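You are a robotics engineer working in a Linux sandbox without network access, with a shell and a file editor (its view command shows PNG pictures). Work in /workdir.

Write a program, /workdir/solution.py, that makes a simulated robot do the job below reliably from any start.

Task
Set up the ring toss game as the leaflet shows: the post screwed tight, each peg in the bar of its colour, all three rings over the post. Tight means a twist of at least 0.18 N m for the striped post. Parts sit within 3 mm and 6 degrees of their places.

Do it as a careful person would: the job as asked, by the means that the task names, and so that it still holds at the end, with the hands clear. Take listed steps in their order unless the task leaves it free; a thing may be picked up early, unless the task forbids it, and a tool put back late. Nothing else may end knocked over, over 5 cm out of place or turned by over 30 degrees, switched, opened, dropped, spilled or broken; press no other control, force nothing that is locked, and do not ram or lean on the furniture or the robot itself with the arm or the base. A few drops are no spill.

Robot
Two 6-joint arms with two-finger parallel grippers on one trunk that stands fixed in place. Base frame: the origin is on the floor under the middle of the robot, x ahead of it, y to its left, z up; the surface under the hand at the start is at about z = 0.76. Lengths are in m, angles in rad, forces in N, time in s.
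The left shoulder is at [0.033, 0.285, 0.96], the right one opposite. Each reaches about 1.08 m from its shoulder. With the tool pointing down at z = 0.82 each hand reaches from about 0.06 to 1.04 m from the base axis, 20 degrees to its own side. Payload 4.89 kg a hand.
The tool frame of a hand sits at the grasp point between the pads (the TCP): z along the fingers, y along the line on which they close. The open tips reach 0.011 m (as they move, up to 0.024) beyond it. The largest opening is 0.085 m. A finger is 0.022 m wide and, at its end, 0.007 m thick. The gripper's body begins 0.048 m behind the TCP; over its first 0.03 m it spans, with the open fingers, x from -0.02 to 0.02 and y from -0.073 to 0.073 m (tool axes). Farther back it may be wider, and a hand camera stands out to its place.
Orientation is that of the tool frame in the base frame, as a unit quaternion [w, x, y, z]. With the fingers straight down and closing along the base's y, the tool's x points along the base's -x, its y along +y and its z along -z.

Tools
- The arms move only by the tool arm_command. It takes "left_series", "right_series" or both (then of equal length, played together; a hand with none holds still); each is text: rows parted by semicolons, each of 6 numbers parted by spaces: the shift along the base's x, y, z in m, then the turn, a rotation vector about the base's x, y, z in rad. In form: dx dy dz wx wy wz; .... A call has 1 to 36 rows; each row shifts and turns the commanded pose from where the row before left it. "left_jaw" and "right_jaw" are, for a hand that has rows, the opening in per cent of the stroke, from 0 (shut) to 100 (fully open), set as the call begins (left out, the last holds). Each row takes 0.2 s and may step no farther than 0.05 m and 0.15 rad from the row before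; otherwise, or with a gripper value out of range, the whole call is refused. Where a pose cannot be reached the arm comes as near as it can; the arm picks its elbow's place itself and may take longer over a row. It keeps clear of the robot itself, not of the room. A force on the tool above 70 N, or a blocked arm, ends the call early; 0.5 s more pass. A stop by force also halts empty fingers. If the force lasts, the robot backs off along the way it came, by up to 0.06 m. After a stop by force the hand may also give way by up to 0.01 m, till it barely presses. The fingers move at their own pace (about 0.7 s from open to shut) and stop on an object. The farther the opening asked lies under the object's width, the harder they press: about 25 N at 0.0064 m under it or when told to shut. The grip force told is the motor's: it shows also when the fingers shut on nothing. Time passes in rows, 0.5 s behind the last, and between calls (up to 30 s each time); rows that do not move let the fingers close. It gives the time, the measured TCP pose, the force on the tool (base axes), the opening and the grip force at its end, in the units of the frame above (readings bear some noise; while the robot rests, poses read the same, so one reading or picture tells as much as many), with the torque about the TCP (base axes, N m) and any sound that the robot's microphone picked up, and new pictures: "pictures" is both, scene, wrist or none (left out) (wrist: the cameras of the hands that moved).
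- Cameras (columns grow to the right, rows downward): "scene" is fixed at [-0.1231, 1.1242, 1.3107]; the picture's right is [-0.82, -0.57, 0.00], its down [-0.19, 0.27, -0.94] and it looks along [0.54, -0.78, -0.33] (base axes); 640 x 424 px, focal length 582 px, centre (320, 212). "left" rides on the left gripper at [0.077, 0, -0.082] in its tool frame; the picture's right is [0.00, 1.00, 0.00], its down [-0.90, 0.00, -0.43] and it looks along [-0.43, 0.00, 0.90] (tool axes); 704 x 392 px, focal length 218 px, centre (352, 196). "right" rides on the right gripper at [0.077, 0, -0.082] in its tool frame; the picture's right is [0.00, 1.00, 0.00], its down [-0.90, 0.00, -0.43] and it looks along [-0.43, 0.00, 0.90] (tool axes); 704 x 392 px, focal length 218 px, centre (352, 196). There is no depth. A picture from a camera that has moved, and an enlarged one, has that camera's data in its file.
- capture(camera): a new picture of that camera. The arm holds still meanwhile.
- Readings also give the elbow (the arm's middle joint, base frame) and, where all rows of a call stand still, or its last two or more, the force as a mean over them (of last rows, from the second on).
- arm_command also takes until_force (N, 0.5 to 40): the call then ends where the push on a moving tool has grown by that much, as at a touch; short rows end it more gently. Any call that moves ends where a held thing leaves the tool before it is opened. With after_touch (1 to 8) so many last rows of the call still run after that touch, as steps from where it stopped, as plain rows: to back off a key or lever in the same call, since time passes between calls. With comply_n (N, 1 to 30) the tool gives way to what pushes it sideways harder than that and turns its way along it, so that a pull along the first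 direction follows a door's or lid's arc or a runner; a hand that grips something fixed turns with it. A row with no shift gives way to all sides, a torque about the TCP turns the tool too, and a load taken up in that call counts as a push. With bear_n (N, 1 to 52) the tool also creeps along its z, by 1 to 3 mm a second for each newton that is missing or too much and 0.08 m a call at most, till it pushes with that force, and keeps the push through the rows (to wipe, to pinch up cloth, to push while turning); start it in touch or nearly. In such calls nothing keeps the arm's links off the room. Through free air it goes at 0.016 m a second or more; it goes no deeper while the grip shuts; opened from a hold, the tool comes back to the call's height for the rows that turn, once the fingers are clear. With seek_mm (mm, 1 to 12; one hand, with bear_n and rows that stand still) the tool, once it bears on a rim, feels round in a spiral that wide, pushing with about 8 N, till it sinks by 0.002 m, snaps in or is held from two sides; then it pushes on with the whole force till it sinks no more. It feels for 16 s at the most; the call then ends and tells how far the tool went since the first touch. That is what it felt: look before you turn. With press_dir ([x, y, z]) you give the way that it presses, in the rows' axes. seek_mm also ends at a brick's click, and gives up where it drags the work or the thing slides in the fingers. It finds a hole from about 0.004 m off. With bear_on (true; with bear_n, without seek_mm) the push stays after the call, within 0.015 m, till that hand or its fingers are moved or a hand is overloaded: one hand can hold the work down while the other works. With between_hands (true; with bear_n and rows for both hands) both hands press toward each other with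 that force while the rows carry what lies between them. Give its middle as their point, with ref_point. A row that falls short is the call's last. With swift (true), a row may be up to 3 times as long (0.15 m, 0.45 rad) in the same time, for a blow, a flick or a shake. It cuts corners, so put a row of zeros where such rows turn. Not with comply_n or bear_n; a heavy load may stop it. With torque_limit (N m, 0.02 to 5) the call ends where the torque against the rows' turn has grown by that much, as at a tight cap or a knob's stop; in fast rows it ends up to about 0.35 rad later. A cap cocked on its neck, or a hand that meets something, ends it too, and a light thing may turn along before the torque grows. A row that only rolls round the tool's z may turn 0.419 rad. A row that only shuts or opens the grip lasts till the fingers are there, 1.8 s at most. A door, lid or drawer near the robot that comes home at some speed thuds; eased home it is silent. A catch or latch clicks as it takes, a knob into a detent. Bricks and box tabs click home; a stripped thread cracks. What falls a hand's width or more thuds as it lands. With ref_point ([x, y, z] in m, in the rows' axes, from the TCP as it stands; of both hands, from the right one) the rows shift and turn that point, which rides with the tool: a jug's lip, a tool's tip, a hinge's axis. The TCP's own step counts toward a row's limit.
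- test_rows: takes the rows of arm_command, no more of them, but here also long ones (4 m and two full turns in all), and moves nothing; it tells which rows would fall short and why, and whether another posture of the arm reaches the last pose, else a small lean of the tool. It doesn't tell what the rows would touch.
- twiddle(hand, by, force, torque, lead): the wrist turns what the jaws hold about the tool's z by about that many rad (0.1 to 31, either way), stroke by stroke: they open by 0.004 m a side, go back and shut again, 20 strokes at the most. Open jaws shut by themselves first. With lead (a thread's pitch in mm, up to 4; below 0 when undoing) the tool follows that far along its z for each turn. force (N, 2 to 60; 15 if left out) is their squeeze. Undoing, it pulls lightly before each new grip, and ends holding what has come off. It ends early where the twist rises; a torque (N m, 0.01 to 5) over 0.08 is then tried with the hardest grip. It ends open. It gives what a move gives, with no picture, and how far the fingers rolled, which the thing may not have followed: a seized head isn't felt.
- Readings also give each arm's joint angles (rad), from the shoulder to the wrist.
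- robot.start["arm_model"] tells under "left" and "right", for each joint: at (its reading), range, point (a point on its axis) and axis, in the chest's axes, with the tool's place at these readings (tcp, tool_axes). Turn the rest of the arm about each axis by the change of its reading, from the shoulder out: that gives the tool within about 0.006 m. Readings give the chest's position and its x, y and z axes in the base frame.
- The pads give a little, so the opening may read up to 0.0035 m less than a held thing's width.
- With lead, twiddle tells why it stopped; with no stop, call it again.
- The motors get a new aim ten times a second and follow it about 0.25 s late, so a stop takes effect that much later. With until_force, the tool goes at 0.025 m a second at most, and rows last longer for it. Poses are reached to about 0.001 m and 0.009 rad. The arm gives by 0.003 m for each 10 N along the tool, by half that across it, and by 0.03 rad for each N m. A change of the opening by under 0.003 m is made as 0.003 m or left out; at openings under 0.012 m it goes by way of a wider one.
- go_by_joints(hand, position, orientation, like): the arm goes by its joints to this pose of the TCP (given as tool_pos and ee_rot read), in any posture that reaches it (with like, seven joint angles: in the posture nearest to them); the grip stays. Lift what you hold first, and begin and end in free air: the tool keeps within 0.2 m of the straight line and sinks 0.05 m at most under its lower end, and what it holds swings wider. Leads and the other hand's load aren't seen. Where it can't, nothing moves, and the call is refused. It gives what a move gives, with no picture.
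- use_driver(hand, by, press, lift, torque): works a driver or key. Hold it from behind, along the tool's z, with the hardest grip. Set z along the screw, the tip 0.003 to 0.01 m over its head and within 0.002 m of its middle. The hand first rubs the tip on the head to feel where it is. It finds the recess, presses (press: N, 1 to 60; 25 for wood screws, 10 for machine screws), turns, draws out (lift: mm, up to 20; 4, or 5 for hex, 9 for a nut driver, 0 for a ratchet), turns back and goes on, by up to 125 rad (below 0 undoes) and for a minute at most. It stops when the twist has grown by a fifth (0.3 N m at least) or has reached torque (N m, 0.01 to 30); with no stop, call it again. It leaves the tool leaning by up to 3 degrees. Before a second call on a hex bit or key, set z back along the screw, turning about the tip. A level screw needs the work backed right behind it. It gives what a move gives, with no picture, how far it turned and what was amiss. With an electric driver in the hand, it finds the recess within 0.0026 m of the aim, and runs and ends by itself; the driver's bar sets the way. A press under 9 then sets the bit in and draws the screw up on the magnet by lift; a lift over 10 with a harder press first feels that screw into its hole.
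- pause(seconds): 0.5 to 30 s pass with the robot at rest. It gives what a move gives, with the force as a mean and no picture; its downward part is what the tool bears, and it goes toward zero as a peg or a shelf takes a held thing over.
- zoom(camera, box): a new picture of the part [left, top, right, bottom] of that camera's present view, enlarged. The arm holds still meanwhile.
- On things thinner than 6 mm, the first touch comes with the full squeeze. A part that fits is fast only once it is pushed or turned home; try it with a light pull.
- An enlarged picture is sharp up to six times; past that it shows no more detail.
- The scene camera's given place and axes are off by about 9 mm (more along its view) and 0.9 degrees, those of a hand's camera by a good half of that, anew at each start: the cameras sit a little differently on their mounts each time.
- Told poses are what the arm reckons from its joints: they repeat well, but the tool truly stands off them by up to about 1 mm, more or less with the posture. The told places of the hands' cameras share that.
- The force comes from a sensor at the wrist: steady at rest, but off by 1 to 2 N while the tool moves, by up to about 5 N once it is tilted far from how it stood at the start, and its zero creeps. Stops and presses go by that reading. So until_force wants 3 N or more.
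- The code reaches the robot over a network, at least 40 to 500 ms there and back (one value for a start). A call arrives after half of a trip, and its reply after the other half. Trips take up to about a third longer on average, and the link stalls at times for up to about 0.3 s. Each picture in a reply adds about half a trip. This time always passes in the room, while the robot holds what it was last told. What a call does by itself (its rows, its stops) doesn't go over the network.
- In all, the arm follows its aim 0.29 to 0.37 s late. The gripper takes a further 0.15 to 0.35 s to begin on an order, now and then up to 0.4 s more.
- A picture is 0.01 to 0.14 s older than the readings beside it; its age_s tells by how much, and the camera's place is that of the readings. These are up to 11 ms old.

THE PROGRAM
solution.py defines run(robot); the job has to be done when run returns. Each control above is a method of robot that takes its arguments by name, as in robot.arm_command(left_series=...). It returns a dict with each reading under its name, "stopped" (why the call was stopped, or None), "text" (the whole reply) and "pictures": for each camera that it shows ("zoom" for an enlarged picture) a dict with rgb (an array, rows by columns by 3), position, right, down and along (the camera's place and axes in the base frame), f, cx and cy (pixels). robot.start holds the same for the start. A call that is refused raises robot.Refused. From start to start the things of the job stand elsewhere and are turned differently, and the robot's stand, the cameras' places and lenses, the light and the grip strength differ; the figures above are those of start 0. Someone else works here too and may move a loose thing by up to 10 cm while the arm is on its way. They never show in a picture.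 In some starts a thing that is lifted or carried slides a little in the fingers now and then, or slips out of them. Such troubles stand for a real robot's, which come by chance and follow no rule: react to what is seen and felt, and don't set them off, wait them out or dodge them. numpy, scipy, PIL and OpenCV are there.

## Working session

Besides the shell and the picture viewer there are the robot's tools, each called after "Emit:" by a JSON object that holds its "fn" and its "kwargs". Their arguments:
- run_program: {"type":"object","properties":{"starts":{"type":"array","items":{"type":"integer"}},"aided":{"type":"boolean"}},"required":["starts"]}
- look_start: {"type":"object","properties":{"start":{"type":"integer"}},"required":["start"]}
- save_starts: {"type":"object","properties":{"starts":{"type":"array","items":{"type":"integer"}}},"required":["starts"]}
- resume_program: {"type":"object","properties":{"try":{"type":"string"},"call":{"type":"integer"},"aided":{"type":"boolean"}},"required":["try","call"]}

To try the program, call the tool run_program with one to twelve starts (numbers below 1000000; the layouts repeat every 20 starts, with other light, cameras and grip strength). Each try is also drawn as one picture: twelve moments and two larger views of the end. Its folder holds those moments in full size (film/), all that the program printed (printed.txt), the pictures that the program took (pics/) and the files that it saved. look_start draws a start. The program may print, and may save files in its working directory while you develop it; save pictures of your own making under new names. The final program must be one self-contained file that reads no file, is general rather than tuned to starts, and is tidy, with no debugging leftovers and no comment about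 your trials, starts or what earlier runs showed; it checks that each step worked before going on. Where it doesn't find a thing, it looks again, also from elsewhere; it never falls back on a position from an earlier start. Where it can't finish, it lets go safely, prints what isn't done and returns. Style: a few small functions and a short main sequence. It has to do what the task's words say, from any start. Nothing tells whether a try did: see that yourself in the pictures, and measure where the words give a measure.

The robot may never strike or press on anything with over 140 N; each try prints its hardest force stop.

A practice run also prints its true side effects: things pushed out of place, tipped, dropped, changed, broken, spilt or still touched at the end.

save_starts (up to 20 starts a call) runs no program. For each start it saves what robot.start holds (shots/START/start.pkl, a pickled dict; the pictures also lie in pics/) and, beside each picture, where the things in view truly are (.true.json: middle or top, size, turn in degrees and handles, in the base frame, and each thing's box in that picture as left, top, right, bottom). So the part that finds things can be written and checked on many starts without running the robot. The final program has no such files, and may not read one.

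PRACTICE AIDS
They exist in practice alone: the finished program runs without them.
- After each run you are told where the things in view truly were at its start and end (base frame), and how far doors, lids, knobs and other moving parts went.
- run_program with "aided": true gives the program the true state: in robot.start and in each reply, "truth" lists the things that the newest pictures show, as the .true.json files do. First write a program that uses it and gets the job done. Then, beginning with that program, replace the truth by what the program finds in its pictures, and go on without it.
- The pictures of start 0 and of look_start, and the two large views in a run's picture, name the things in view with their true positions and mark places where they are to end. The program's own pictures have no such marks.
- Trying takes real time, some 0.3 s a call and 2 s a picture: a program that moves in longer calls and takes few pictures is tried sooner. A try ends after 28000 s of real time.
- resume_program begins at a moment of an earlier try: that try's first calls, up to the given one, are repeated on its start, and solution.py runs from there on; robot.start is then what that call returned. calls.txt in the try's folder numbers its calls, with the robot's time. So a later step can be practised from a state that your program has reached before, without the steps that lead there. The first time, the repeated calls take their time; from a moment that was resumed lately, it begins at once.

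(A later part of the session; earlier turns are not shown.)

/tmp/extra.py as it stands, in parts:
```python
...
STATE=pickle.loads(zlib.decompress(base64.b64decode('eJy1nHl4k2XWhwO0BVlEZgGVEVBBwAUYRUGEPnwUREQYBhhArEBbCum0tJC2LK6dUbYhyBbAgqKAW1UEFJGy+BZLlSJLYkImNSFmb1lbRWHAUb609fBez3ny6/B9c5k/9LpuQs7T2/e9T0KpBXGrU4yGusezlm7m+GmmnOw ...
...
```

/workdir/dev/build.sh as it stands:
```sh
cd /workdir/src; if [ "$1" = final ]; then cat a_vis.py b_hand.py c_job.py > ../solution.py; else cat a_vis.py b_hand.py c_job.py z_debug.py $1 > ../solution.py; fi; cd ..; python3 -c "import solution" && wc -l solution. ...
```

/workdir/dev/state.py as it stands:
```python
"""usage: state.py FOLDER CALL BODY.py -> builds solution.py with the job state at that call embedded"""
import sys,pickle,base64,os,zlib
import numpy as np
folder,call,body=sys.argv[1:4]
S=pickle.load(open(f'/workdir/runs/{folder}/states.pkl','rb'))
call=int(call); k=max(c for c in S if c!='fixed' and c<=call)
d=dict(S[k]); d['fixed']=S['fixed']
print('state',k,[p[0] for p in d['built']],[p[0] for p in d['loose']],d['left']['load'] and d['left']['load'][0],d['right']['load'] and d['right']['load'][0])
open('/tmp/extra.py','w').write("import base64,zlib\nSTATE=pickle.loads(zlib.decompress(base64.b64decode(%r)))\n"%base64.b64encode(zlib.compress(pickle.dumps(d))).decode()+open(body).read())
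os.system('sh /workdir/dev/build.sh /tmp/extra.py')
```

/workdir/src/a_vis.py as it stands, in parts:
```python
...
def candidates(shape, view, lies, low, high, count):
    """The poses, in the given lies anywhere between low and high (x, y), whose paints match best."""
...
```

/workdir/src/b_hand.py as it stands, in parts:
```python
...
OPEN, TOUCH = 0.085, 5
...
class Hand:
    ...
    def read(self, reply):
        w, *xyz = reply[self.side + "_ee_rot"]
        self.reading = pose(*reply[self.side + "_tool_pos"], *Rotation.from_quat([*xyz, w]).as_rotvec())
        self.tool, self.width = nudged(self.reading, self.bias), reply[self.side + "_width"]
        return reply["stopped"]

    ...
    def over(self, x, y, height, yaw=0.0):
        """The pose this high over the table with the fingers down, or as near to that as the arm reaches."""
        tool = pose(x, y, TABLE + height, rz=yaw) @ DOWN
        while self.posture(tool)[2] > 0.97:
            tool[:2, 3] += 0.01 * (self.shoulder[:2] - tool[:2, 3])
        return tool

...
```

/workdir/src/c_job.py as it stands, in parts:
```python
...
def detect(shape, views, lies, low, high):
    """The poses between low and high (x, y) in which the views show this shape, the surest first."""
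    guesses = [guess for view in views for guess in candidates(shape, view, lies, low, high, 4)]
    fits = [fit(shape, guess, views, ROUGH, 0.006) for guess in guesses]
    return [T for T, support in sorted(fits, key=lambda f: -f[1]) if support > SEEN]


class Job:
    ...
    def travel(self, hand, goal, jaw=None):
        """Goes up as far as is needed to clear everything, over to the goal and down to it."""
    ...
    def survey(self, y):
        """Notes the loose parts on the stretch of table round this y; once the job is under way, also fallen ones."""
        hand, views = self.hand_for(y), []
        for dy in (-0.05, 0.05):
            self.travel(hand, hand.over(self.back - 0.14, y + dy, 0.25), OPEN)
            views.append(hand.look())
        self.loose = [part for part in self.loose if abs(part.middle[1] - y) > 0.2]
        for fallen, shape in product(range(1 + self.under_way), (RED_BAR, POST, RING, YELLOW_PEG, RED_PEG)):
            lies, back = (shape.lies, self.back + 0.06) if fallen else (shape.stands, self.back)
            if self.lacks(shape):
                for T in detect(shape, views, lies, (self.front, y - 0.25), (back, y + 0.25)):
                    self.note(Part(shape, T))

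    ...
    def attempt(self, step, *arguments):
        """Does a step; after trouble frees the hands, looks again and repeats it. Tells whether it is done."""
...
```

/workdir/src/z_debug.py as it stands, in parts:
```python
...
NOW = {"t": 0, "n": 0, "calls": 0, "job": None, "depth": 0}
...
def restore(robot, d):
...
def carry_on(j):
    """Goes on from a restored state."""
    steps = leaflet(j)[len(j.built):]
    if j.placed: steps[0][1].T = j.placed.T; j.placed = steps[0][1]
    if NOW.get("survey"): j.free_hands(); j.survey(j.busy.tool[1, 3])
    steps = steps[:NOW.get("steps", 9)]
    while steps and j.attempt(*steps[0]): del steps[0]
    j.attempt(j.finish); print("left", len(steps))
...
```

View /workdir/dev/a.png

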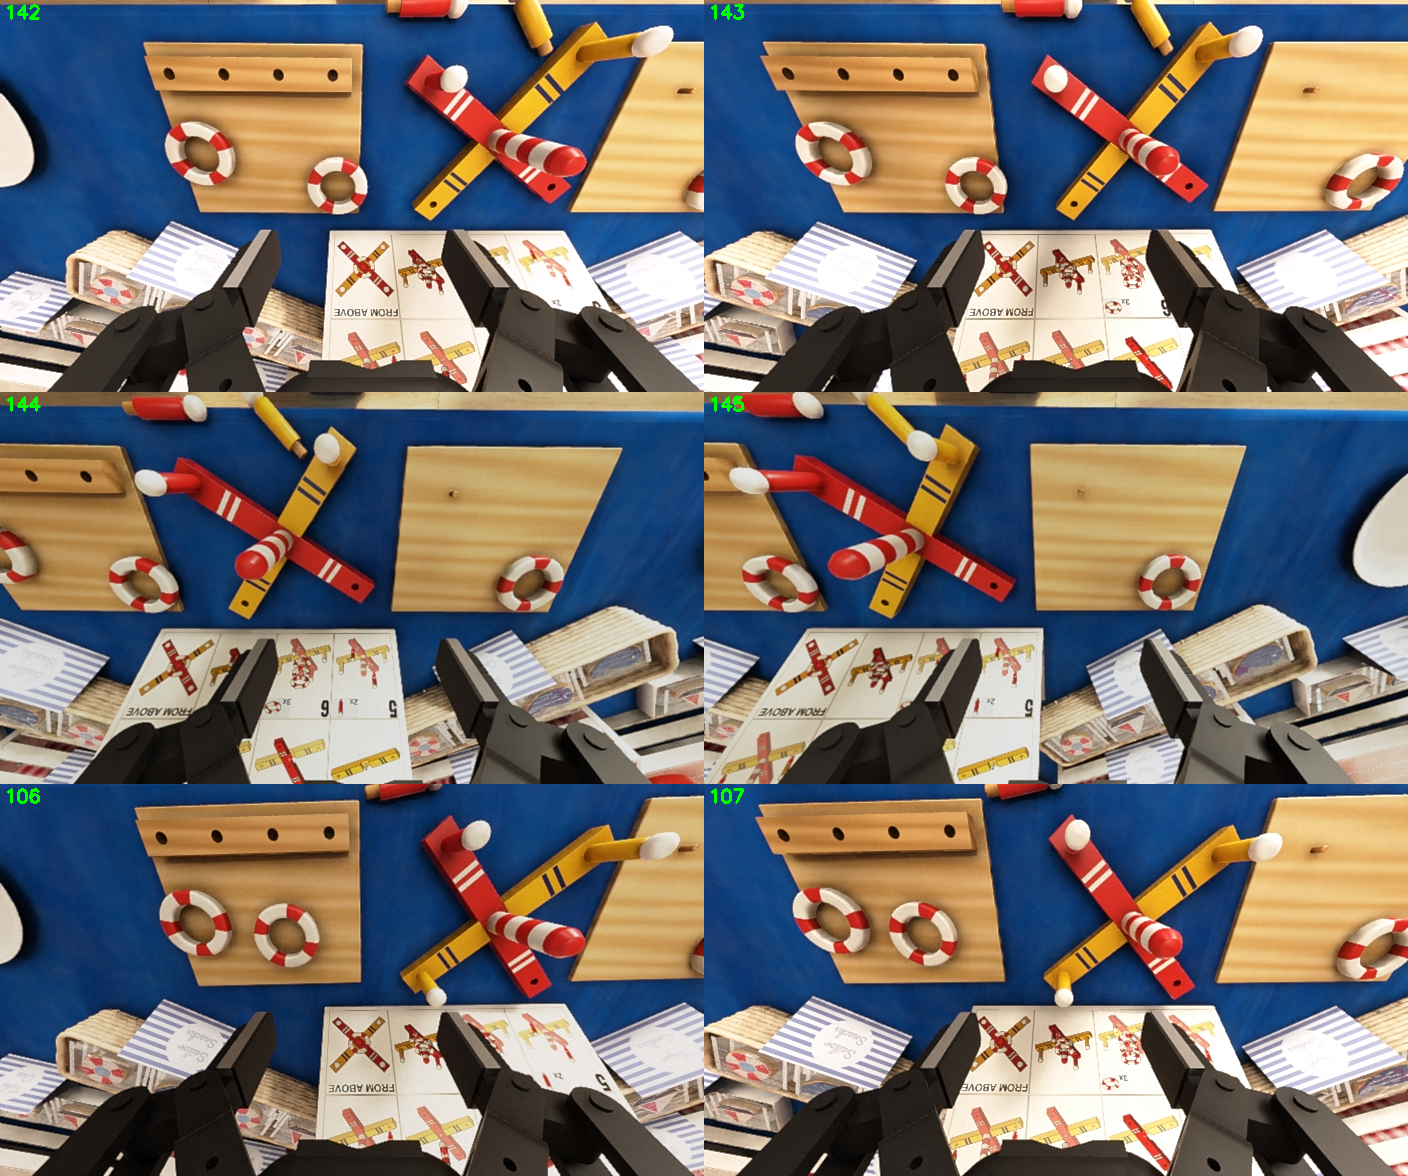

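```bash
cd /workdir; awk '/^\[(10[5-9]|1[1-3][0-9]) /' runs/019_start8/log.txt | grep -v see_cross | cut -c1-150 | head -24; echo;  awk '/^\[(13[0-9]|14[0-9]|15[0-9]|25[0-9]|26[0-9]|270) /' runs/019_start44/log.txt | grep -v see_cross | cut -c1-150 | head -44
```

```text
[105 418s] DROP yellow peg [ 0.6738 -0.1261  0.9529]
[107 422s]     arm_command r {'right_jaw': 0.0} [0.6808, -0.0606, 0.9531] 0.0 [-0.6, 0.5, 0.0] 30.4  
[107 422s] PRINT A step failed: the yellow peg slipped out of the fingers.
[111 428s] survey [-0.06] ring [ 0.732 -0.192  0.778]; red peg [ 0.655 -0.186  0.82 ]; yellow peg [ 0.621 -0.092  0.772] tilt 1.59
[113 432s] set_peg yellow peg
[115 436s]    part yellow peg 38 [ 0.6508 -0.0849  0.7691] 1.53 [0.74 0.72]
[115 436s]    grip [ 0.6075 -0.0971  0.7883  0.1623 -0.5776  0.      0.2739] 0.0166
[118 444s]    part yellow peg 39 [ 0.6511 -0.0847  0.7691] 1.57 [0.73 0.76]
[120 449s]    part yellow peg 40 [ 0.6512 -0.0847  0.769 ] 1.57 [0.7  0.61]
[121 452s]     arm_command r {'right_jaw': 0.0} [0.6065, -0.0992, 0.7869] 0.0195 [1.4, 1.9, -0.5] 42.5  
[126 464s]    held 41 [11.8 -0.2  6.9 -0.  13.  -0. ] [0.62 0.52 0.23 0.62 0.48 0.5  0.62 0.67 0.75]
[128 467s]    held 42 [-0.3  0.1  0.5  0.  -0.   0. ] [0.55 0.34 0.21 0.64 0.48 0.37 0.55 0.67 0.76]
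[128 467s]    seat [ 0.6957 -0.0725  0.8292  0.5335  0.4704  0.     -0.8501] [  0.3   0.1 -22.7  -0.1   0.2   0. ] [-0.842  0.835]
[129 470s]     arm_command r {'until_force': 5} [0.6943, -0.0739, 0.8479] 0.0195 [-1.8, -0.1, 1.4] 42.5 row 2 (right hand): TOUCH 
[130 472s]     arm_command r {'bear_n': 10} [0.6948, -0.074, 0.8477] 0.0195 [-3.6, -0.9, 10.9] 42.5  
[131 480s]     arm_command r {'bear_n': 10, 'seek_mm': 2} [0.6963, -0.0763, 0.834] 0.0195 [-1.1, -0.7, 1.6] 42.7 row 4 (right hand): it sank and bears
[132 482s]     arm_command r {'bear_n': 13} [0.6967, -0.0765, 0.8337] 0.0195 [-3.5, -0.9, 13.3] 42.1  
[139 500s] PRINT A step failed: the yellow peg is not in its place.

[131 460s]    part yellow peg 41 [0.7094 0.0308 0.769 ] 1.54 [0.79 0.73]
[133 464s]    part yellow peg 42 [0.7095 0.0307 0.769 ] 1.55 [0.71 0.66]
[134 466s]     arm_command r {'right_jaw': 0.0} [0.6659, 0.033, 0.7879] 0.0196 [1.4, -0.2, 0.3] 28.8  
[139 478s]    held 43 [ 0.5  0.2 -0.7  0.  -0.   0. ] [0.75 0.4  0.23 0.7  0.5  0.52 0.6  0.62 0.42]
[141 479s]    held 44 [-0. -0.  0. -0. -0. -0.] [0.73 0.39 0.21 0.73 0.59 0.39 0.59 0.65 0.74]
[141 479s]    seat [ 0.685   0.1048  0.827   0.8339 -0.4138  0.     -2.0239] [ -0.   -0.5 -23.3   0.2  -0.4   0.3] [-2.64   0.685]
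[142 481s]     arm_command r {'until_force': 5} [0.6861, 0.1059, 0.8431] 0.0196 [4.4, 1.6, -0.9] 28.8 row 2 (right hand): TOUCH 
[143 483s]     arm_command r {'bear_n': 10} [0.6862, 0.1056, 0.8427] 0.0196 [4.0, 1.6, 10.4] 28.6  
[144 500s]     arm_command r {'bear_n': 10, 'seek_mm': 2} [0.6869, 0.1067, 0.8419] 0.0196 [1.8, 1.6, 6.0] 28.8  
[145 517s]     arm_command r {'bear_n': 10, 'seek_mm': 2} [0.6877, 0.108, 0.841] 0.0196 [2.5, 0.3, 3.8] 28.5  
[146 534s]     arm_command r {'bear_n': 10, 'seek_mm': 5} [0.6854, 0.1118, 0.8377] 0.0196 [5.7, 0.6, 4.8] 28.7  
[146 534s] PRINT A step failed: the yellow peg does not go down into its place.
[149 543s] set_peg yellow peg
[153 557s]    held 46 [ 5.9 -0.1  3.9 -0.  -0.5 -0. ] [0.   0.   0.   0.   0.63 0.22 0.18 0.   0.  ]
[155 559s]    held 47 [ -8.    0.2 -12.2  -0.  -13.7  -0. ] [0.   0.   0.   0.   0.6  0.74 0.21 0.   0.  ]
[157 561s]    held 48 [-0.1 -0.1  0.9  0.   0.2  0. ] [0.   0.   0.   0.2  0.63 0.72 0.24 0.   0.  ]
[157 561s]    seat [ 0.6828  0.1     0.8208  1.0593 -0.5077  0.     -2.011 ] [ -0.2  -0.4 -22.3  -0.2   0.1  -0.5] [-2.753  0.687]
[158 562s]     arm_command r {'until_force': 5} [0.6846, 0.101, 0.8338] 0.0196 [5.9, 1.0, -3.8] 28.7 row 3 (right hand): TOUCH 
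[159 564s]     arm_command r {'bear_n': 10} [0.6843, 0.1004, 0.8193] 0.0196 [5.6, 1.8, -0.2] 28.6  
[252 789s]    held 78 [ 2.  -0.2 -0.1 -0.  -0.4 -0. ] [0.52 0.15 0.   0.1  0.43 0.41 0.53 0.45 0.4 ]
[254 790s]    held 79 [ 0.  -0.  -0.1 -0.   0.   0. ] [0.51 0.53 0.   0.   0.53 0.39 0.53 0.47 0.34]
[256 792s]    held 80 [-0.  0.  0.  0. -0. -0.] [0.49 0.49 0.   0.   0.48 0.36 0.52 0.47 0.35]
[256 792s]    seat [ 0.8599 -0.0905  0.8256  0.9437  0.0531  0.     -1.5086] [  0.1   0.1 -23.    0.1   0.2  -0.2] [-1.466  0.872]
[257 794s]     arm_command r {'until_force': 5} [0.861, -0.0901, 0.843] 0.0196 [5.2, 1.2, -1.3] 28.6 row 2 (right hand): TOUCH 
[258 795s]     arm_command r {'bear_n': 10} [0.861, -0.0904, 0.8423] 0.0196 [4.2, 0.6, 9.8] 29.0  
[259 812s]     arm_command r {'bear_n': 10, 'seek_mm': 2} [0.8608, -0.0914, 0.8395] 0.0196 [6.9, 2.2, 3.9] 29.0  
[260 829s]     arm_command r {'bear_n': 10, 'seek_mm': 2} [0.8614, -0.0905, 0.8361] 0.0196 [1.4, 0.2, 5.3] 29.3  
[261 846s]     arm_command r {'bear_n': 10, 'seek_mm': 5} [0.8665, -0.0926, 0.8325] 0.0196 [4.0, 4.3, 5.1] 28.8  
[262 848s]     arm_command r {'bear_n': 13} [0.867, -0.0933, 0.832] 0.0196 [2.8, 2.6, 12.7] 28.8  
[270 867s]    INSPECT yellow peg [ 5.2  7.6 16.7 -0.1  0.1  0. ] 0.87
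[270 867s] PRINT A step failed: the yellow peg does not sit well.
```

```bash
cd /workdir; python3 - <<'E'
def sub(f,a,b):
    f='src/'+f+'.py'; s=open(f).read(); assert s.count(a)==1,(a,s.count(a)); open(f,'w').write(s.replace(a,b))
sub('c_job','''        for dy in (-0.05, 0.05):
            self.travel(hand, hand.over(self.back - 0.14, y + dy, 0.25), OPEN)''','''        for dx, dy in ((-0.2, -0.05), (-0.15, 0.05)):
            self.travel(hand, hand.over(self.back + dx, y + dy, 0.25), OPEN)''')
sub('c_job','candidates(shape, view, lies, low, high, 4)]','candidates(shape, view, lies, low, high, 8)]')
E
cat > /tmp/body.py <<'E'
def _run(robot):
    j = restore(robot, STATE); j.centre = j.cross.T[1, 3]
    if j.attempt(j.get_ready):
        NOW["steps"] = 9; carry_on(j)
E
python3 dev/state.py 018_start55 22 /tmp/body.py
```

```text
1151 solution.py
state 22 [] [] None None
```

Emit:
{"fn": "resume_program", "kwargs": {"try": "018_start55", "call": 22}}

```text
start 55: the program ran to its end; ended at 989 s after 327 calls; force stops 0; side effects: none; picture: runs/020_start55/film.png
truly, at the start (base frame, m): yellow base bar middle [0.656, -0.021, 0.777], turned -90.0 degrees; red cross bar middle [0.647, 0.275, 0.78], turned -51.0 degrees; red peg middle [0.561, -0.285, 0.818], turned -88.0 degrees; yellow peg middle [0.564, -0.351, 0.818], turned -88.0 degrees; yellow peg middle [0.566, -0.417, 0.818], turned -88.0 degrees; red peg middle [0.568, -0.483, 0.818], turned -88.0 degrees; lifebuoy ring middle [0.714, 0.346, 0.777], turned -93.0 degrees; lifebuoy ring middle [0.713, -0.262, 0.777], turned 97.0 degrees; lifebuoy ring middle [0.681, -0.401, 0.777], turned 81.0 degrees; striped post middle [0.577, 0.208, 0.828], turned -93.0 degrees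; peg board middle [0.65, -0.381, 0.774], turned -88.0 degrees; bar board middle [0.647, 0.275, 0.771], turned -93.0 degrees; striped menu card middle [0.877, -0.504, 0.799], turned -121.0 degrees
truly, at the end (base frame, m): yellow base bar middle [0.603, 0.012, 0.778], turned -91.0 degrees; red cross bar middle [0.603, 0.012, 0.771], turned 44.0 degrees; red peg middle [0.513, -0.076, 0.811], turned -89.0 degrees; yellow peg middle [0.516, 0.104, 0.812], turned -44.0 degrees; yellow peg middle [0.69, -0.079, 0.812], turned -44.0 degrees; red peg middle [0.693, 0.1, 0.811], turned -89.0 degrees; lifebuoy ring middle [0.603, 0.012, 0.808], turned -128.0 degrees; lifebuoy ring middle [0.603, 0.011, 0.791], turned 120.0 degrees; lifebuoy ring middle [0.603, 0.011, 0.825], turned 84.0 degrees; striped post middle [0.603, 0.012, 0.841], turned -150.0 degrees; peg board middle [0.65, -0.381, 0.774], turned -88.0 degrees; bar board middle [0.647, 0.275, 0.771], turned -93.0 degrees; side plate middle [0.63, 0.69, 0.77], turned -90.0 degrees; wrapped whale biscuit middle [0.847, 0.497, 0.813], turned -54.0 degrees
A step failed: the cross was not where it had been.
left 0
```

```bash
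cd /workdir; cp -r src /tmp/src_v4; sh dev/build.sh; cat > dev/verify.py <<'E'
"""Checks the true end state pasted in the run folders (if saved) - see run text otherwise."""
E
ls runs/018_start45 | grep -v "^v[0-9]"
```

```text
1145 solution.py
calls.txt
film
film.png
fits.pkl
log.txt
pics
printed.txt
solution.py
states.pkl
```

Emit:
{"fn": "run_program", "kwargs": {"starts": [60,61,62,63,67,68,74,77,75,69,72,64]}}

```text
start 60: the program ran to its end; ended at 793 s after 313 calls; force stops 0; side effects: none; picture: runs/021_start60/film.png
truly, at the start (base frame, m): yellow base bar middle [0.64, 0.038, 0.777], turned 171.0 degrees; red cross bar middle [0.642, 0.409, 0.78], turned -49.0 degrees; red peg middle [0.577, -0.166, 0.818], turned -90.0 degrees; yellow peg middle [0.577, -0.232, 0.818], turned -90.0 degrees; yellow peg middle [0.577, -0.298, 0.818], turned -90.0 degrees; red peg middle [0.577, -0.364, 0.818], turned -90.0 degrees; lifebuoy ring middle [0.708, 0.482, 0.777], turned -91.0 degrees; lifebuoy ring middle [0.726, -0.195, 0.777], turned -155.0 degrees; lifebuoy ring middle [0.699, -0.408, 0.776], turned 112.0 degrees; striped post middle [0.574, 0.341, 0.828], turned -91.0 degrees; peg board middle [0.662, -0.265, 0.774], turned -90.0 degrees; striped menu card middle [0.877, -0.404, 0.799], turned -121.0 degrees; wrapped lifebuoy biscuit middle [0.894, -0.537, 0.831], turned -119.0 degrees; wrapped lifebuoy biscuit middle [0.895, -0.536, 0.813], turned -122.0 degrees; wrapped whale biscuit middle [0.954, -0.435, 0.831], turned -119.0 degrees; wrapped whale biscuit middle [0.954, -0.435, 0.813], turned -119.0 degrees
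truly, at the end (base frame, m): yellow base bar middle [0.64, 0.038, 0.778], turned 171.0 degrees; red cross bar middle [0.639, 0.037, 0.771], turned -54.0 degrees; red peg middle [0.713, -0.065, 0.811], turned -92.0 degrees; yellow peg middle [0.537, -0.036, 0.812], turned -47.0 degrees; yellow peg middle [0.742, 0.111, 0.812], turned -153.0 degrees; red peg middle [0.566, 0.139, 0.811], turned -92.0 degrees; lifebuoy ring middle [0.639, 0.038, 0.825], turned -81.0 degrees; lifebuoy ring middle [0.64, 0.037, 0.791], turned -140.0 degrees; lifebuoy ring middle [0.639, 0.036, 0.808], turned 138.0 degrees; striped post middle [0.64, 0.038, 0.841], turned -104.0 degrees; bar board middle [0.642, 0.409, 0.771], turned -91.0 degrees; peg board middle [0.662, -0.265, 0.774], turned -90.0 degrees; side plate middle [0.63, -0.69, 0.77], turned -90.0 degrees; wrapped whale biscuit middle [0.848, 0.597, 0.813], turned -54.0 degrees; side plate middle [0.63, 0.79, 0.77], turned -90.0 degrees; wrapped whale biscuit middle [0.85, 0.597, 0.795], turned -56.0 degrees
The game is set up.

start 61: the program ran to its end; ended at 867 s after 317 calls; force stops 0; side effects: none; picture: runs/021_start61/film.png
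truly, at the start (base frame, m): yellow base bar middle [0.71, 0.089, 0.777], turned 172.0 degrees; red cross bar middle [0.686, 0.428, 0.78], turned -48.0 degrees; red peg middle [0.63, -0.119, 0.818], turned -90.0 degrees; yellow peg middle [0.63, -0.185, 0.818], turned -90.0 degrees; yellow peg middle [0.63, -0.251, 0.818], turned -90.0 degrees; red peg middle [0.63, -0.317, 0.818], turned -90.0 degrees; lifebuoy ring middle [0.75, 0.503, 0.777], turned -90.0 degrees; lifebuoy ring middle [0.744, -0.181, 0.777], turned -105.0 degrees; lifebuoy ring middle [0.766, -0.36, 0.776], turned 23.0 degrees; striped post middle [0.62, 0.358, 0.828], turned -90.0 degrees; bar board middle [0.686, 0.428, 0.771], turned -90.0 degrees; peg board middle [0.715, -0.218, 0.774], turned -90.0 degrees; ring toss leaflet middle [0.97, 0.08, 0.893], turned -90.0 degrees; striped menu card middle [0.944, 0.456, 0.802], turned -55.0 degrees
truly, at the end (base frame, m): yellow base bar middle [0.711, 0.089, 0.778], turned 172.0 degrees; red cross bar middle [0.711, 0.089, 0.771], turned -54.0 degrees; red peg middle [0.786, -0.012, 0.811], turned -91.0 degrees; yellow peg middle [0.61, 0.014, 0.812], turned -135.0 degrees; yellow peg middle [0.812, 0.164, 0.812], turned 36.0 degrees; red peg middle [0.637, 0.19, 0.811], turned -91.0 degrees; lifebuoy ring middle [0.711, 0.088, 0.808], turned -51.0 degrees; lifebuoy ring middle [0.711, 0.087, 0.791], turned -92.0 degrees; lifebuoy ring middle [0.71, 0.089, 0.825], turned 23.0 degrees; striped post middle [0.711, 0.089, 0.841], turned -105.0 degrees; bar board middle [0.686, 0.428, 0.771], turned -90.0 degrees; peg board middle [0.715, -0.218, 0.774], turned -90.0 degrees; wrapped whale biscuit middle [0.898, 0.647, 0.813], turned -54.0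 degrees; side plate middle [0.68, -0.64, 0.77], turned -90.0 degrees; wrapped whale biscuit middle [0.9, 0.647, 0.795], turned -56.0 degrees; striped menu card middle [0.927, -0.354, 0.799], turned -121.0 degrees
The game is set up.

start 62: the program ran to its end; ended at 901 s after 311 calls; force stops 0; side effects: none; picture: runs/021_start62/film.png
truly, at the start (base frame, m): yellow base bar middle [0.71, -0.083, 0.777], turned -91.0 degrees; red cross bar middle [0.694, 0.231, 0.78], turned -51.0 degrees; red peg middle [0.614, -0.272, 0.818], turned -91.0 degrees; yellow peg middle [0.613, -0.338, 0.818], turned -91.0 degrees; yellow peg middle [0.611, -0.404, 0.818], turned -91.0 degrees; red peg middle [0.61, -0.47, 0.818], turned -91.0 degrees; lifebuoy ring middle [0.763, 0.302, 0.777], turned -93.0 degrees; lifebuoy ring middle [0.763, -0.339, 0.777], turned 69.0 degrees; lifebuoy ring middle [0.763, -0.485, 0.777], turned -179.0 degrees; striped post middle [0.624, 0.165, 0.828], turned -93.0 degrees; bar board middle [0.694, 0.231, 0.771], turned -93.0 degrees; peg board middle [0.697, -0.373, 0.774], turned -91.0 degrees; striped menu card middle [0.944, 0.306, 0.802], turned -55.0 degrees; striped menu card middle [0.927, -0.504, 0.799], turned -121.0 degrees; ring toss leaflet middle [0.97, -0.07, 0.893], turned -90.0 degrees; wrapped whale biscuit middle [0.969, 0.401, 0.831], turned -53.0 degrees
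truly, at the end (base frame, m): yellow base bar middle [0.709, -0.083, 0.778], turned -92.0 degrees; red cross bar middle [0.709, -0.083, 0.771], turned 44.0 degrees; red peg middle [0.618, -0.171, 0.811], turned -93.0 degrees; yellow peg middle [0.623, 0.009, 0.812], turned -51.0 degrees; yellow peg middle [0.796, -0.175, 0.812], turned -136.0 degrees; red peg middle [0.8, 0.004, 0.811], turned -92.0 degrees; lifebuoy ring middle [0.709, -0.083, 0.808], turned -130.0 degrees; lifebuoy ring middle [0.709, -0.084, 0.791], turned 98.0 degrees; lifebuoy ring middle [0.71, -0.083, 0.825], turned -174.0 degrees; striped post middle [0.709, -0.083, 0.841], turned -148.0 degrees; bar board middle [0.694, 0.231, 0.771], turned -93.0 degrees; peg board middle [0.697, -0.373, 0.774], turned -91.0 degrees; side plate middle [0.68, -0.79, 0.77], turned -90.0 degrees; wrapped whale biscuit middle [0.897, 0.497, 0.813], turned -54.0 degrees; wrapped whale biscuit middle [0.899, 0.498, 0.795], turned -56.0 degrees; striped menu card middle [0.927, -0.504, 0.799], turned -121.0 degrees
The game is set up.

start 63: the program ran to its end; ended at 911 s after 315 calls; force stops 0; side effects: none; picture: runs/021_start63/film.png
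truly, at the start (base frame, m): yellow base bar middle [0.732, -0.024, 0.777], turned 81.0 degrees; red cross bar middle [0.748, 0.306, 0.78], turned -45.0 degrees; red peg middle [0.671, -0.234, 0.818], turned -93.0 degrees; yellow peg middle [0.668, -0.3, 0.818], turned -93.0 degrees; yellow peg middle [0.665, -0.366, 0.818], turned -93.0 degrees; red peg middle [0.661, -0.432, 0.818], turned -93.0 degrees; lifebuoy ring middle [0.808, 0.385, 0.777], turned -87.0 degrees; lifebuoy ring middle [0.795, -0.274, 0.777], turned -73.0 degrees; lifebuoy ring middle [0.772, -0.447, 0.777], turned 23.0 degrees; striped post middle [0.686, 0.232, 0.828], turned -87.0 degrees; bar board middle [0.748, 0.306, 0.771], turned -87.0 degrees; peg board middle [0.751, -0.338, 0.774], turned -93.0 degrees
truly, at the end (base frame, m): yellow base bar middle [0.732, -0.023, 0.778], turned 82.0 degrees; red cross bar middle [0.732, -0.023, 0.771], turned 37.0 degrees; red peg middle [0.632, -0.1, 0.811], turned -94.0 degrees; yellow peg middle [0.657, 0.077, 0.812], turned -128.0 degrees; yellow peg middle [0.807, -0.124, 0.812], turned -128.0 degrees; red peg middle [0.832, 0.053, 0.811], turned -95.0 degrees; lifebuoy ring middle [0.733, -0.023, 0.808], turned -126.0 degrees; lifebuoy ring middle [0.732, -0.025, 0.791], turned -55.0 degrees; lifebuoy ring middle [0.733, -0.025, 0.825], turned 16.0 degrees; striped post middle [0.732, -0.023, 0.841], turned -144.0 degrees; peg board middle [0.751, -0.338, 0.774], turned -93.0 degrees; bar board middle [0.748, 0.306, 0.771], turned -87.0 degrees; side plate middle [0.73, -0.74, 0.77], turned -90.0 degrees; wrapped whale biscuit middle [0.947, 0.547, 0.813], turned -54.0 degrees; side plate middle [0.73, 0.74, 0.77], turned -90.0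 degrees; striped menu card middle [0.977, -0.454, 0.799], turned -121.0 degrees
The game is set up.

start 67: the program ran to its end; ended at 796 s after 303 calls; force stops 0; side effects: none; picture: runs/021_start67/film.png
truly, at the start (base frame, m): yellow base bar middle [0.605, -0.025, 0.777], turned -91.0 degrees; red cross bar middle [0.597, 0.324, 0.78], turned -45.0 degrees; red peg middle [0.519, -0.208, 0.818], turned -91.0 degrees; yellow peg middle [0.518, -0.274, 0.818], turned -91.0 degrees; yellow peg middle [0.516, -0.34, 0.818], turned -91.0 degrees; red peg middle [0.515, -0.406, 0.818], turned -91.0 degrees; lifebuoy ring middle [0.656, 0.403, 0.777], turned -87.0 degrees; lifebuoy ring middle [0.663, -0.299, 0.777], turned 121.0 degrees; lifebuoy ring middle [0.633, -0.438, 0.777], turned -163.0 degrees; striped post middle [0.535, 0.25, 0.828], turned -87.0 degrees; bar board middle [0.597, 0.324, 0.771], turned -87.0 degrees; ring toss leaflet middle [0.87, -0.02, 0.893], turned -90.0 degrees; peg board middle [0.602, -0.309, 0.774], turned -91.0 degrees; striped menu card middle [0.827, -0.454, 0.799], turned -121.0 degrees; wrapped lifebuoy biscuit middle [0.844, -0.587, 0.831], turned -119.0 degrees; wrapped lifebuoy biscuit middle [0.845, -0.586, 0.813], turned -122.0 degrees
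truly, at the end (base frame, m): yellow base bar middle [0.604, -0.024, 0.778], turned -92.0 degrees; red cross bar middle [0.604, -0.024, 0.771], turned 44.0 degrees; red peg middle [0.514, -0.112, 0.811], turned -93.0 degrees; yellow peg middle [0.518, 0.068, 0.812], turned -48.0 degrees; yellow peg middle [0.691, -0.115, 0.812], turned -46.0 degrees; red peg middle [0.695, 0.064, 0.811], turned -92.0 degrees; lifebuoy ring middle [0.605, -0.023, 0.825], turned -81.0 degrees; lifebuoy ring middle [0.604, -0.024, 0.791], turned 142.0 degrees; lifebuoy ring middle [0.604, -0.025, 0.808], turned -130.0 degrees; striped post middle [0.604, -0.024, 0.841], turned -140.0 degrees; bar board middle [0.597, 0.324, 0.771], turned -87.0 degrees; peg board middle [0.602, -0.309, 0.774], turned -91.0 degrees; side plate middle [0.58, -0.74, 0.77], turned -90.0 degrees; wrapped whale biscuit middle [0.797, 0.547, 0.813], turned -54.0 degrees; wrapped whale biscuit middle [0.8, 0.547, 0.795], turned -56.0 degrees; striped menu card middle [0.827, -0.454, 0.799], turned -121.0 degrees
The game is set up.

start 68: the program ran to its end; ended at 890 s after 297 calls; force stops 0; side effects: none; picture: runs/021_start68/film.png
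truly, at the start (base frame, m): yellow base bar middle [0.749, 0.048, 0.777], turned 12.0 degrees; red cross bar middle [0.752, 0.349, 0.78], turned -52.0 degrees; red peg middle [0.656, -0.189, 0.818], turned -87.0 degrees; yellow peg middle [0.66, -0.255, 0.818], turned -87.0 degrees; yellow peg middle [0.664, -0.321, 0.818], turned -87.0 degrees; red peg middle [0.668, -0.387, 0.818], turned -87.0 degrees; lifebuoy ring middle [0.82, 0.42, 0.777], turned -94.0 degrees; lifebuoy ring middle [0.733, -0.195, 0.777], turned 95.0 degrees; lifebuoy ring middle [0.829, -0.358, 0.777], turned 90.0 degrees; striped post middle [0.682, 0.283, 0.828], turned -94.0 degrees; peg board middle [0.747, -0.283, 0.774], turned -87.0 degrees; bar board middle [0.752, 0.349, 0.771], turned -94.0 degrees
truly, at the end (base frame, m): yellow base bar middle [0.75, 0.046, 0.778], turned 14.0 degrees; red cross bar middle [0.75, 0.046, 0.771], turned -31.0 degrees; red peg middle [0.858, -0.019, 0.811], turned -88.0 degrees; yellow peg middle [0.684, -0.061, 0.812], turned -52.0 degrees; yellow peg middle [0.815, 0.154, 0.812], turned -51.0 degrees; red peg middle [0.642, 0.112, 0.811], turned -89.0 degrees; lifebuoy ring middle [0.749, 0.047, 0.808], turned -115.0 degrees; lifebuoy ring middle [0.751, 0.045, 0.791], turned 74.0 degrees; lifebuoy ring middle [0.749, 0.045, 0.825], turned 88.0 degrees; striped post middle [0.75, 0.046, 0.841], turned -107.0 degrees; peg board middle [0.747, -0.283, 0.774], turned -87.0 degrees; bar board middle [0.752, 0.349, 0.771], turned -94.0 degrees; wrapped whale biscuit middle [0.948, 0.597, 0.813], turned -54.0 degrees; side plate middle [0.73, -0.69, 0.77], turned -90.0 degrees; side plate middle [0.73, 0.79, 0.77], turned -90.0 degrees; striped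 menu card middle [0.977, -0.404, 0.799], turned -121.0 degrees
The game is set up.

start 74: the program ran to its end; ended at 892 s after 363 calls; force stops 0; side effects: none; picture: runs/021_start74/film.png
truly, at the start (base frame, m): yellow base bar middle [0.744, 0.082, 0.777], turned -92.0 degrees; red cross bar middle [0.748, 0.409, 0.78], turned -50.0 degrees; red peg middle [0.655, -0.14, 0.818], turned -91.0 degrees; yellow peg middle [0.654, -0.206, 0.818], turned -91.0 degrees; yellow peg middle [0.652, -0.272, 0.818], turned -91.0 degrees; red peg middle [0.651, -0.338, 0.818], turned -91.0 degrees; lifebuoy ring middle [0.815, 0.482, 0.777], turned -92.0 degrees; lifebuoy ring middle [0.741, -0.141, 0.777], turned -153.0 degrees; lifebuoy ring middle [0.781, -0.34, 0.777], turned 14.0 degrees; striped post middle [0.679, 0.342, 0.828], turned -92.0 degrees; peg board middle [0.738, -0.241, 0.774], turned -91.0 degrees; striped menu card middle [0.977, -0.354, 0.799], turned -121.0 degrees
truly, at the end (base frame, m): yellow base bar middle [0.745, 0.082, 0.778], turned -92.0 degrees; red cross bar middle [0.745, 0.082, 0.771], turned 44.0 degrees; red peg middle [0.654, -0.005, 0.811], turned -93.0 degrees; yellow peg middle [0.66, 0.174, 0.812], turned -50.0 degrees; yellow peg middle [0.831, -0.011, 0.812], turned -153.0 degrees; red peg middle [0.836, 0.169, 0.811], turned -84.0 degrees; lifebuoy ring middle [0.745, 0.083, 0.808], turned -128.0 degrees; lifebuoy ring middle [0.745, 0.081, 0.791], turned -147.0 degrees; lifebuoy ring middle [0.745, 0.082, 0.825], turned 11.0 degrees; striped post middle [0.745, 0.082, 0.841], turned -153.0 degrees; peg board middle [0.738, -0.241, 0.774], turned -91.0 degrees; bar board middle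 [0.748, 0.409, 0.771], turned -92.0 degrees; side plate middle [0.73, -0.64, 0.77], turned -90.0 degrees; wrapped whale biscuit middle [0.948, 0.647, 0.813], turned -54.0 degrees; wrapped whale biscuit middle [0.95, 0.647, 0.795], turned -56.0 degrees; side plate middle [0.73, 0.84, 0.77], turned -90.0 degrees
A step failed: the ring slipped out of the fingers.
A step failed: something is in the right hand's way.
The game is set up.

start 77: the program ran to its end; ended at 790 s after 303 calls; force stops 0; side effects: none; picture: runs/021_start77/film.png
truly, at the start (base frame, m): yellow base bar middle [0.67, -0.079, 0.777], turned -174.0 degrees; red cross bar middle [0.636, 0.293, 0.78], turned -48.0 degrees; red peg middle [0.558, -0.292, 0.818], turned -84.0 degrees; yellow peg middle [0.565, -0.358, 0.818], turned -84.0 degrees; yellow peg middle [0.572, -0.424, 0.818], turned -84.0 degrees; red peg middle [0.58, -0.489, 0.818], turned -84.0 degrees; lifebuoy ring middle [0.701, 0.368, 0.777], turned -90.0 degrees; lifebuoy ring middle [0.714, -0.296, 0.777], turned -120.0 degrees; lifebuoy ring middle [0.691, -0.487, 0.777], turned -85.0 degrees; striped post middle [0.57, 0.224, 0.828], turned -90.0 degrees; bar board middle [0.636, 0.293, 0.771], turned -90.0 degrees; peg board middle [0.653, -0.382, 0.774], turned -84.0 degrees; striped menu card middle [0.894, 0.306, 0.802], turned -55.0 degrees; ring toss leaflet middle [0.92, -0.07, 0.893], turned -90.0 degrees; wrapped whale biscuit middle [0.919, 0.401, 0.831], turned -53.0 degrees; wrapped sailboat biscuit middle [0.986, 0.303, 0.831], turned -54.0 degrees
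truly, at the end (base frame, m): yellow base bar middle [0.67, -0.079, 0.778], turned -174.0 degrees; red cross bar middle [0.671, -0.079, 0.771], turned -39.0 degrees; red peg middle [0.769, -0.158, 0.811], turned -84.0 degrees; yellow peg middle [0.592, -0.177, 0.812], turned -48.0 degrees; yellow peg middle [0.749, 0.019, 0.812], turned -45.0 degrees; red peg middle [0.572, 0.0, 0.811], turned -84.0 degrees; lifebuoy ring middle [0.671, -0.079, 0.825], turned -90.0 degrees; lifebuoy ring middle [0.672, -0.078, 0.791], turned -113.0 degrees; lifebuoy ring middle [0.669, -0.08, 0.808], turned -51.0 degrees; striped post middle [0.67, -0.079, 0.841], turned -108.0 degrees; bar board middle [0.636, 0.293, 0.771], turned -90.0 degrees; peg board middle [0.653, -0.382, 0.774], turned -84.0 degrees; side plate middle [0.63, -0.79, 0.77], turned -90.0 degrees; wrapped whale biscuit middle [0.847, 0.497, 0.813], turned -54.0 degrees; wrapped whale biscuit middle [0.849, 0.498, 0.795], turned -56.0 degrees; striped menu card middle [0.877, -0.504, 0.799], turned -121.0 degrees
The game is set up.

start 75: the program ran to its end; ended at 810 s after 304 calls; force stops 0; side effects: none; picture: runs/021_start75/film.png
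truly, at the start (base frame, m): yellow base bar middle [0.656, -0.021, 0.777], turned -90.0 degrees; red cross bar middle [0.647, 0.275, 0.78], turned -51.0 degrees; red peg middle [0.561, -0.285, 0.818], turned -88.0 degrees; yellow peg middle [0.564, -0.351, 0.818], turned -88.0 degrees; yellow peg middle [0.566, -0.417, 0.818], turned -88.0 degrees; red peg middle [0.568, -0.483, 0.818], turned -88.0 degrees; lifebuoy ring middle [0.714, 0.346, 0.777], turned -93.0 degrees; lifebuoy ring middle [0.713, -0.262, 0.777], turned 97.0 degrees; lifebuoy ring middle [0.681, -0.401, 0.777], turned 81.0 degrees; striped post middle [0.577, 0.208, 0.828], turned -93.0 degrees; peg board middle [0.65, -0.381, 0.774], turned -88.0 degrees; bar board middle [0.647, 0.275, 0.771], turned -93.0 degrees
truly, at the end (base frame, m): yellow base bar middle [0.656, -0.022, 0.778], turned -91.0 degrees; red cross bar middle [0.656, -0.022, 0.771], turned 45.0 degrees; red peg middle [0.567, -0.111, 0.811], turned -89.0 degrees; yellow peg middle [0.568, 0.068, 0.812], turned -45.0 degrees; yellow peg middle [0.743, -0.113, 0.812], turned -42.0 degrees; red peg middle [0.745, 0.067, 0.811], turned -88.0 degrees; lifebuoy ring middle [0.655, -0.022, 0.808], turned -126.0 degrees; lifebuoy ring middle [0.655, -0.023, 0.791], turned 123.0 degrees; lifebuoy ring middle [0.655, -0.023, 0.825], turned 83.0 degrees; striped post middle [0.656, -0.022, 0.841], turned -151.0 degrees; peg board middle [0.65, -0.381, 0.774], turned -88.0 degrees; bar board middle [0.647, 0.275, 0.771], turned -93.0 degrees; wrapped whale biscuit middle [0.847, 0.497, 0.813], turned -54.0 degrees; side plate middle [0.63, 0.69, 0.77], turned -90.0 degrees; wrapped whale biscuit middle [0.849, 0.498, 0.795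], turned -56.0 degrees; striped menu card middle [0.877, -0.504, 0.799], turned -121.0 degrees
The game is set up.

start 69: the program ran to its end; ended at 876 s after 326 calls; force stops 0; side effects: none; picture: runs/021_start69/film.png
truly, at the start (base frame, m): yellow base bar middle [0.71, 0.003, 0.777], turned -102.0 degrees; red cross bar middle [0.712, 0.315, 0.78], turned -48.0 degrees; red peg middle [0.624, -0.23, 0.818], turned -96.0 degrees; yellow peg middle [0.618, -0.296, 0.818], turned -96.0 degrees; yellow peg middle [0.612, -0.361, 0.818], turned -96.0 degrees; red peg middle [0.605, -0.427, 0.818], turned -96.0 degrees; lifebuoy ring middle [0.776, 0.39, 0.777], turned -90.0 degrees; lifebuoy ring middle [0.71, -0.259, 0.777], turned -167.0 degrees; lifebuoy ring middle [0.714, -0.447, 0.777], turned 134.0 degrees; striped post middle [0.646, 0.245, 0.828], turned -90.0 degrees; bar board middle [0.712, 0.315, 0.771], turned -90.0 degrees; peg board middle [0.699, -0.337, 0.774], turned -96.0 degrees
truly, at the end (base frame, m): yellow base bar middle [0.708, 0.006, 0.778], turned -103.0 degrees; red cross bar middle [0.708, 0.006, 0.771], turned 33.0 degrees; red peg middle [0.602, -0.063, 0.811], turned -99.0 degrees; yellow peg middle [0.641, 0.112, 0.812], turned -137.0 degrees; yellow peg middle [0.775, -0.101, 0.812], turned -133.0 degrees; red peg middle [0.813, 0.075, 0.811], turned -91.0 degrees; lifebuoy ring middle [0.708, 0.005, 0.808], turned -70.0 degrees; lifebuoy ring middle [0.706, 0.006, 0.791], turned 169.0 degrees; lifebuoy ring middle [0.708, 0.005, 0.825], turned 121.0 degrees; striped post middle [0.708, 0.006, 0.841], turned -153.0 degrees; peg board middle [0.699, -0.337, 0.774], turned -96.0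 degrees; bar board middle [0.712, 0.315, 0.771], turned -90.0 degrees; wrapped whale biscuit middle [0.897, 0.547, 0.813], turned -54.0 degrees; side plate middle [0.68, 0.74, 0.77], turned -90.0 degrees; side plate middle [0.68, -0.74, 0.77], turned -90.0 degrees; striped menu card middle [0.927, -0.454, 0.799], turned -121.0 degrees
A step failed: the ring was not where it had been.
The game is set up.

start 72: the program ran to its end; ended at 345 s after 128 calls; force stops 0; side effects: none; picture: runs/021_start72/film.png
truly, at the start (base frame, m): yellow base bar middle [0.764, 0.054, 0.777], turned -88.0 degrees; red cross bar middle [0.762, 0.365, 0.78], turned -48.0 degrees; red peg middle [0.682, -0.177, 0.818], turned -96.0 degrees; yellow peg middle [0.675, -0.242, 0.818], turned -96.0 degrees; yellow peg middle [0.668, -0.308, 0.818], turned -96.0 degrees; red peg middle [0.661, -0.373, 0.818], turned -96.0 degrees; lifebuoy ring middle [0.826, 0.44, 0.777], turned -90.0 degrees; lifebuoy ring middle [0.789, -0.185, 0.777], turned 35.0 degrees; lifebuoy ring middle [0.783, -0.378, 0.777], turned -62.0 degrees; striped post middle [0.696, 0.295, 0.828], turned -90.0 degrees; bar board middle [0.762, 0.365, 0.771], turned -90.0 degrees; peg board middle [0.756, -0.284, 0.774], turned -96.0 degrees; striped menu card middle [0.994, 0.406, 0.802], turned -55.0 degrees; ring toss leaflet middle [1.02, 0.03, 0.893], turned -90.0 degrees
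truly, at the end (base frame, m): yellow base bar middle [0.764, 0.054, 0.777], turned -88.0 degrees; red cross bar middle [0.762, 0.365, 0.78], turned -48.0 degrees; red peg middle [0.682, -0.177, 0.818], turned -96.0 degrees; yellow peg middle [0.675, -0.242, 0.818], turned -96.0 degrees; yellow peg middle [0.668, -0.308, 0.818], turned -96.0 degrees; red peg middle [0.661, -0.373, 0.818], turned -96.0 degrees; lifebuoy ring middle [0.826, 0.44, 0.777], turned -90.0 degrees; lifebuoy ring middle [0.789, -0.185, 0.777], turned 35.0 degrees; lifebuoy ring middle [0.783, -0.378, 0.777], turned -62.0 degrees; striped post middle [0.696, 0.295, 0.828], turned -90.0 degrees; peg board middle [0.756, -0.284, 0.774], turned -96.0 degrees; bar board middle [0.762, 0.365, 0.771], turned -90.0 degrees; wrapped whale biscuit middle [0.948, 0.597, 0.813], turned -54.0 degrees; side plate middle [0.73, 0.79, 0.77], turned -90.0 degrees; striped menu card middle [0.977, -0.404, 0.799], turned -121.0 degrees; side plate middle [0.73, -0.69, 0.77], turned -90.0 degrees
A step failed: the cross was not where it had been.
A step failed: the views of the yellow bar do not agree.
A step failed: the views of the yellow bar do not agree.
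A step failed: the cross was not where it had been.
A step failed: the views of the yellow bar do not agree.
A step failed: the views of the yellow bar do not agree.
A step failed: the views of the yellow bar do not agree.
A step failed: the views of the yellow bar do not agree.
A step failed: the views of the yellow bar do not agree.
Not in place: red bar, post, yellow peg, yellow peg, red peg, red peg, ring, ring, ring

start 64: the program ran to its end; ended at 840 s after 309 calls; force stops 0; side effects: none; picture: runs/021_start64/film.png
truly, at the start (base frame, m): yellow base bar middle [0.776, 0.024, 0.777], turned -94.0 degrees; red cross bar middle [0.756, 0.313, 0.78], turned -47.0 degrees; red peg middle [0.669, -0.205, 0.818], turned -89.0 degrees; yellow peg middle [0.67, -0.271, 0.818], turned -89.0 degrees; yellow peg middle [0.67, -0.337, 0.818], turned -89.0 degrees; red peg middle [0.671, -0.403, 0.818], turned -89.0 degrees; lifebuoy ring middle [0.819, 0.388, 0.777], turned -89.0 degrees; lifebuoy ring middle [0.794, -0.275, 0.777], turned 155.0 degrees; lifebuoy ring middle [0.774, -0.401, 0.777], turned -176.0 degrees; striped post middle [0.691, 0.242, 0.828], turned -89.0 degrees; peg board middle [0.755, -0.303, 0.774], turned -89.0 degrees; bar board middle [0.756, 0.313, 0.771], turned -89.0 degrees
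truly, at the end (base frame, m): yellow base bar middle [0.776, 0.025, 0.778], turned -95.0 degrees; red cross bar middle [0.776, 0.025, 0.771], turned 41.0 degrees; red peg middle [0.68, -0.058, 0.811], turned -86.0 degrees; yellow peg middle [0.695, 0.121, 0.812], turned -42.0 degrees; yellow peg middle [0.856, -0.072, 0.812], turned -154.0 degrees; red peg middle [0.871, 0.107, 0.811], turned -139.0 degrees; lifebuoy ring middle [0.777, 0.025, 0.808], turned -122.0 degrees; lifebuoy ring middle [0.775, 0.024, 0.791], turned 177.0 degrees; lifebuoy ring middle [0.776, 0.024, 0.825], turned -175.0 degrees; striped post middle [0.776, 0.025, 0.841], turned -144.0 degrees; peg board middle [0.755, -0.303, 0.774], turned -89.0 degrees; bar board middle [0.756, 0.313, 0.771], turned -89.0 degrees; wrapped whale biscuit middle [0.947, 0.547, 0.813], turned -54.0 degrees; side plate middle [0.73, 0.74, 0.77], turned -90.0 degrees; striped menu card middle [0.977, -0.454, 0.799], turned -121.0 degrees; wrapped whale biscuit middle [1.019, 0.451, 0.831], turned -53.0 degrees
The game is set up.
```

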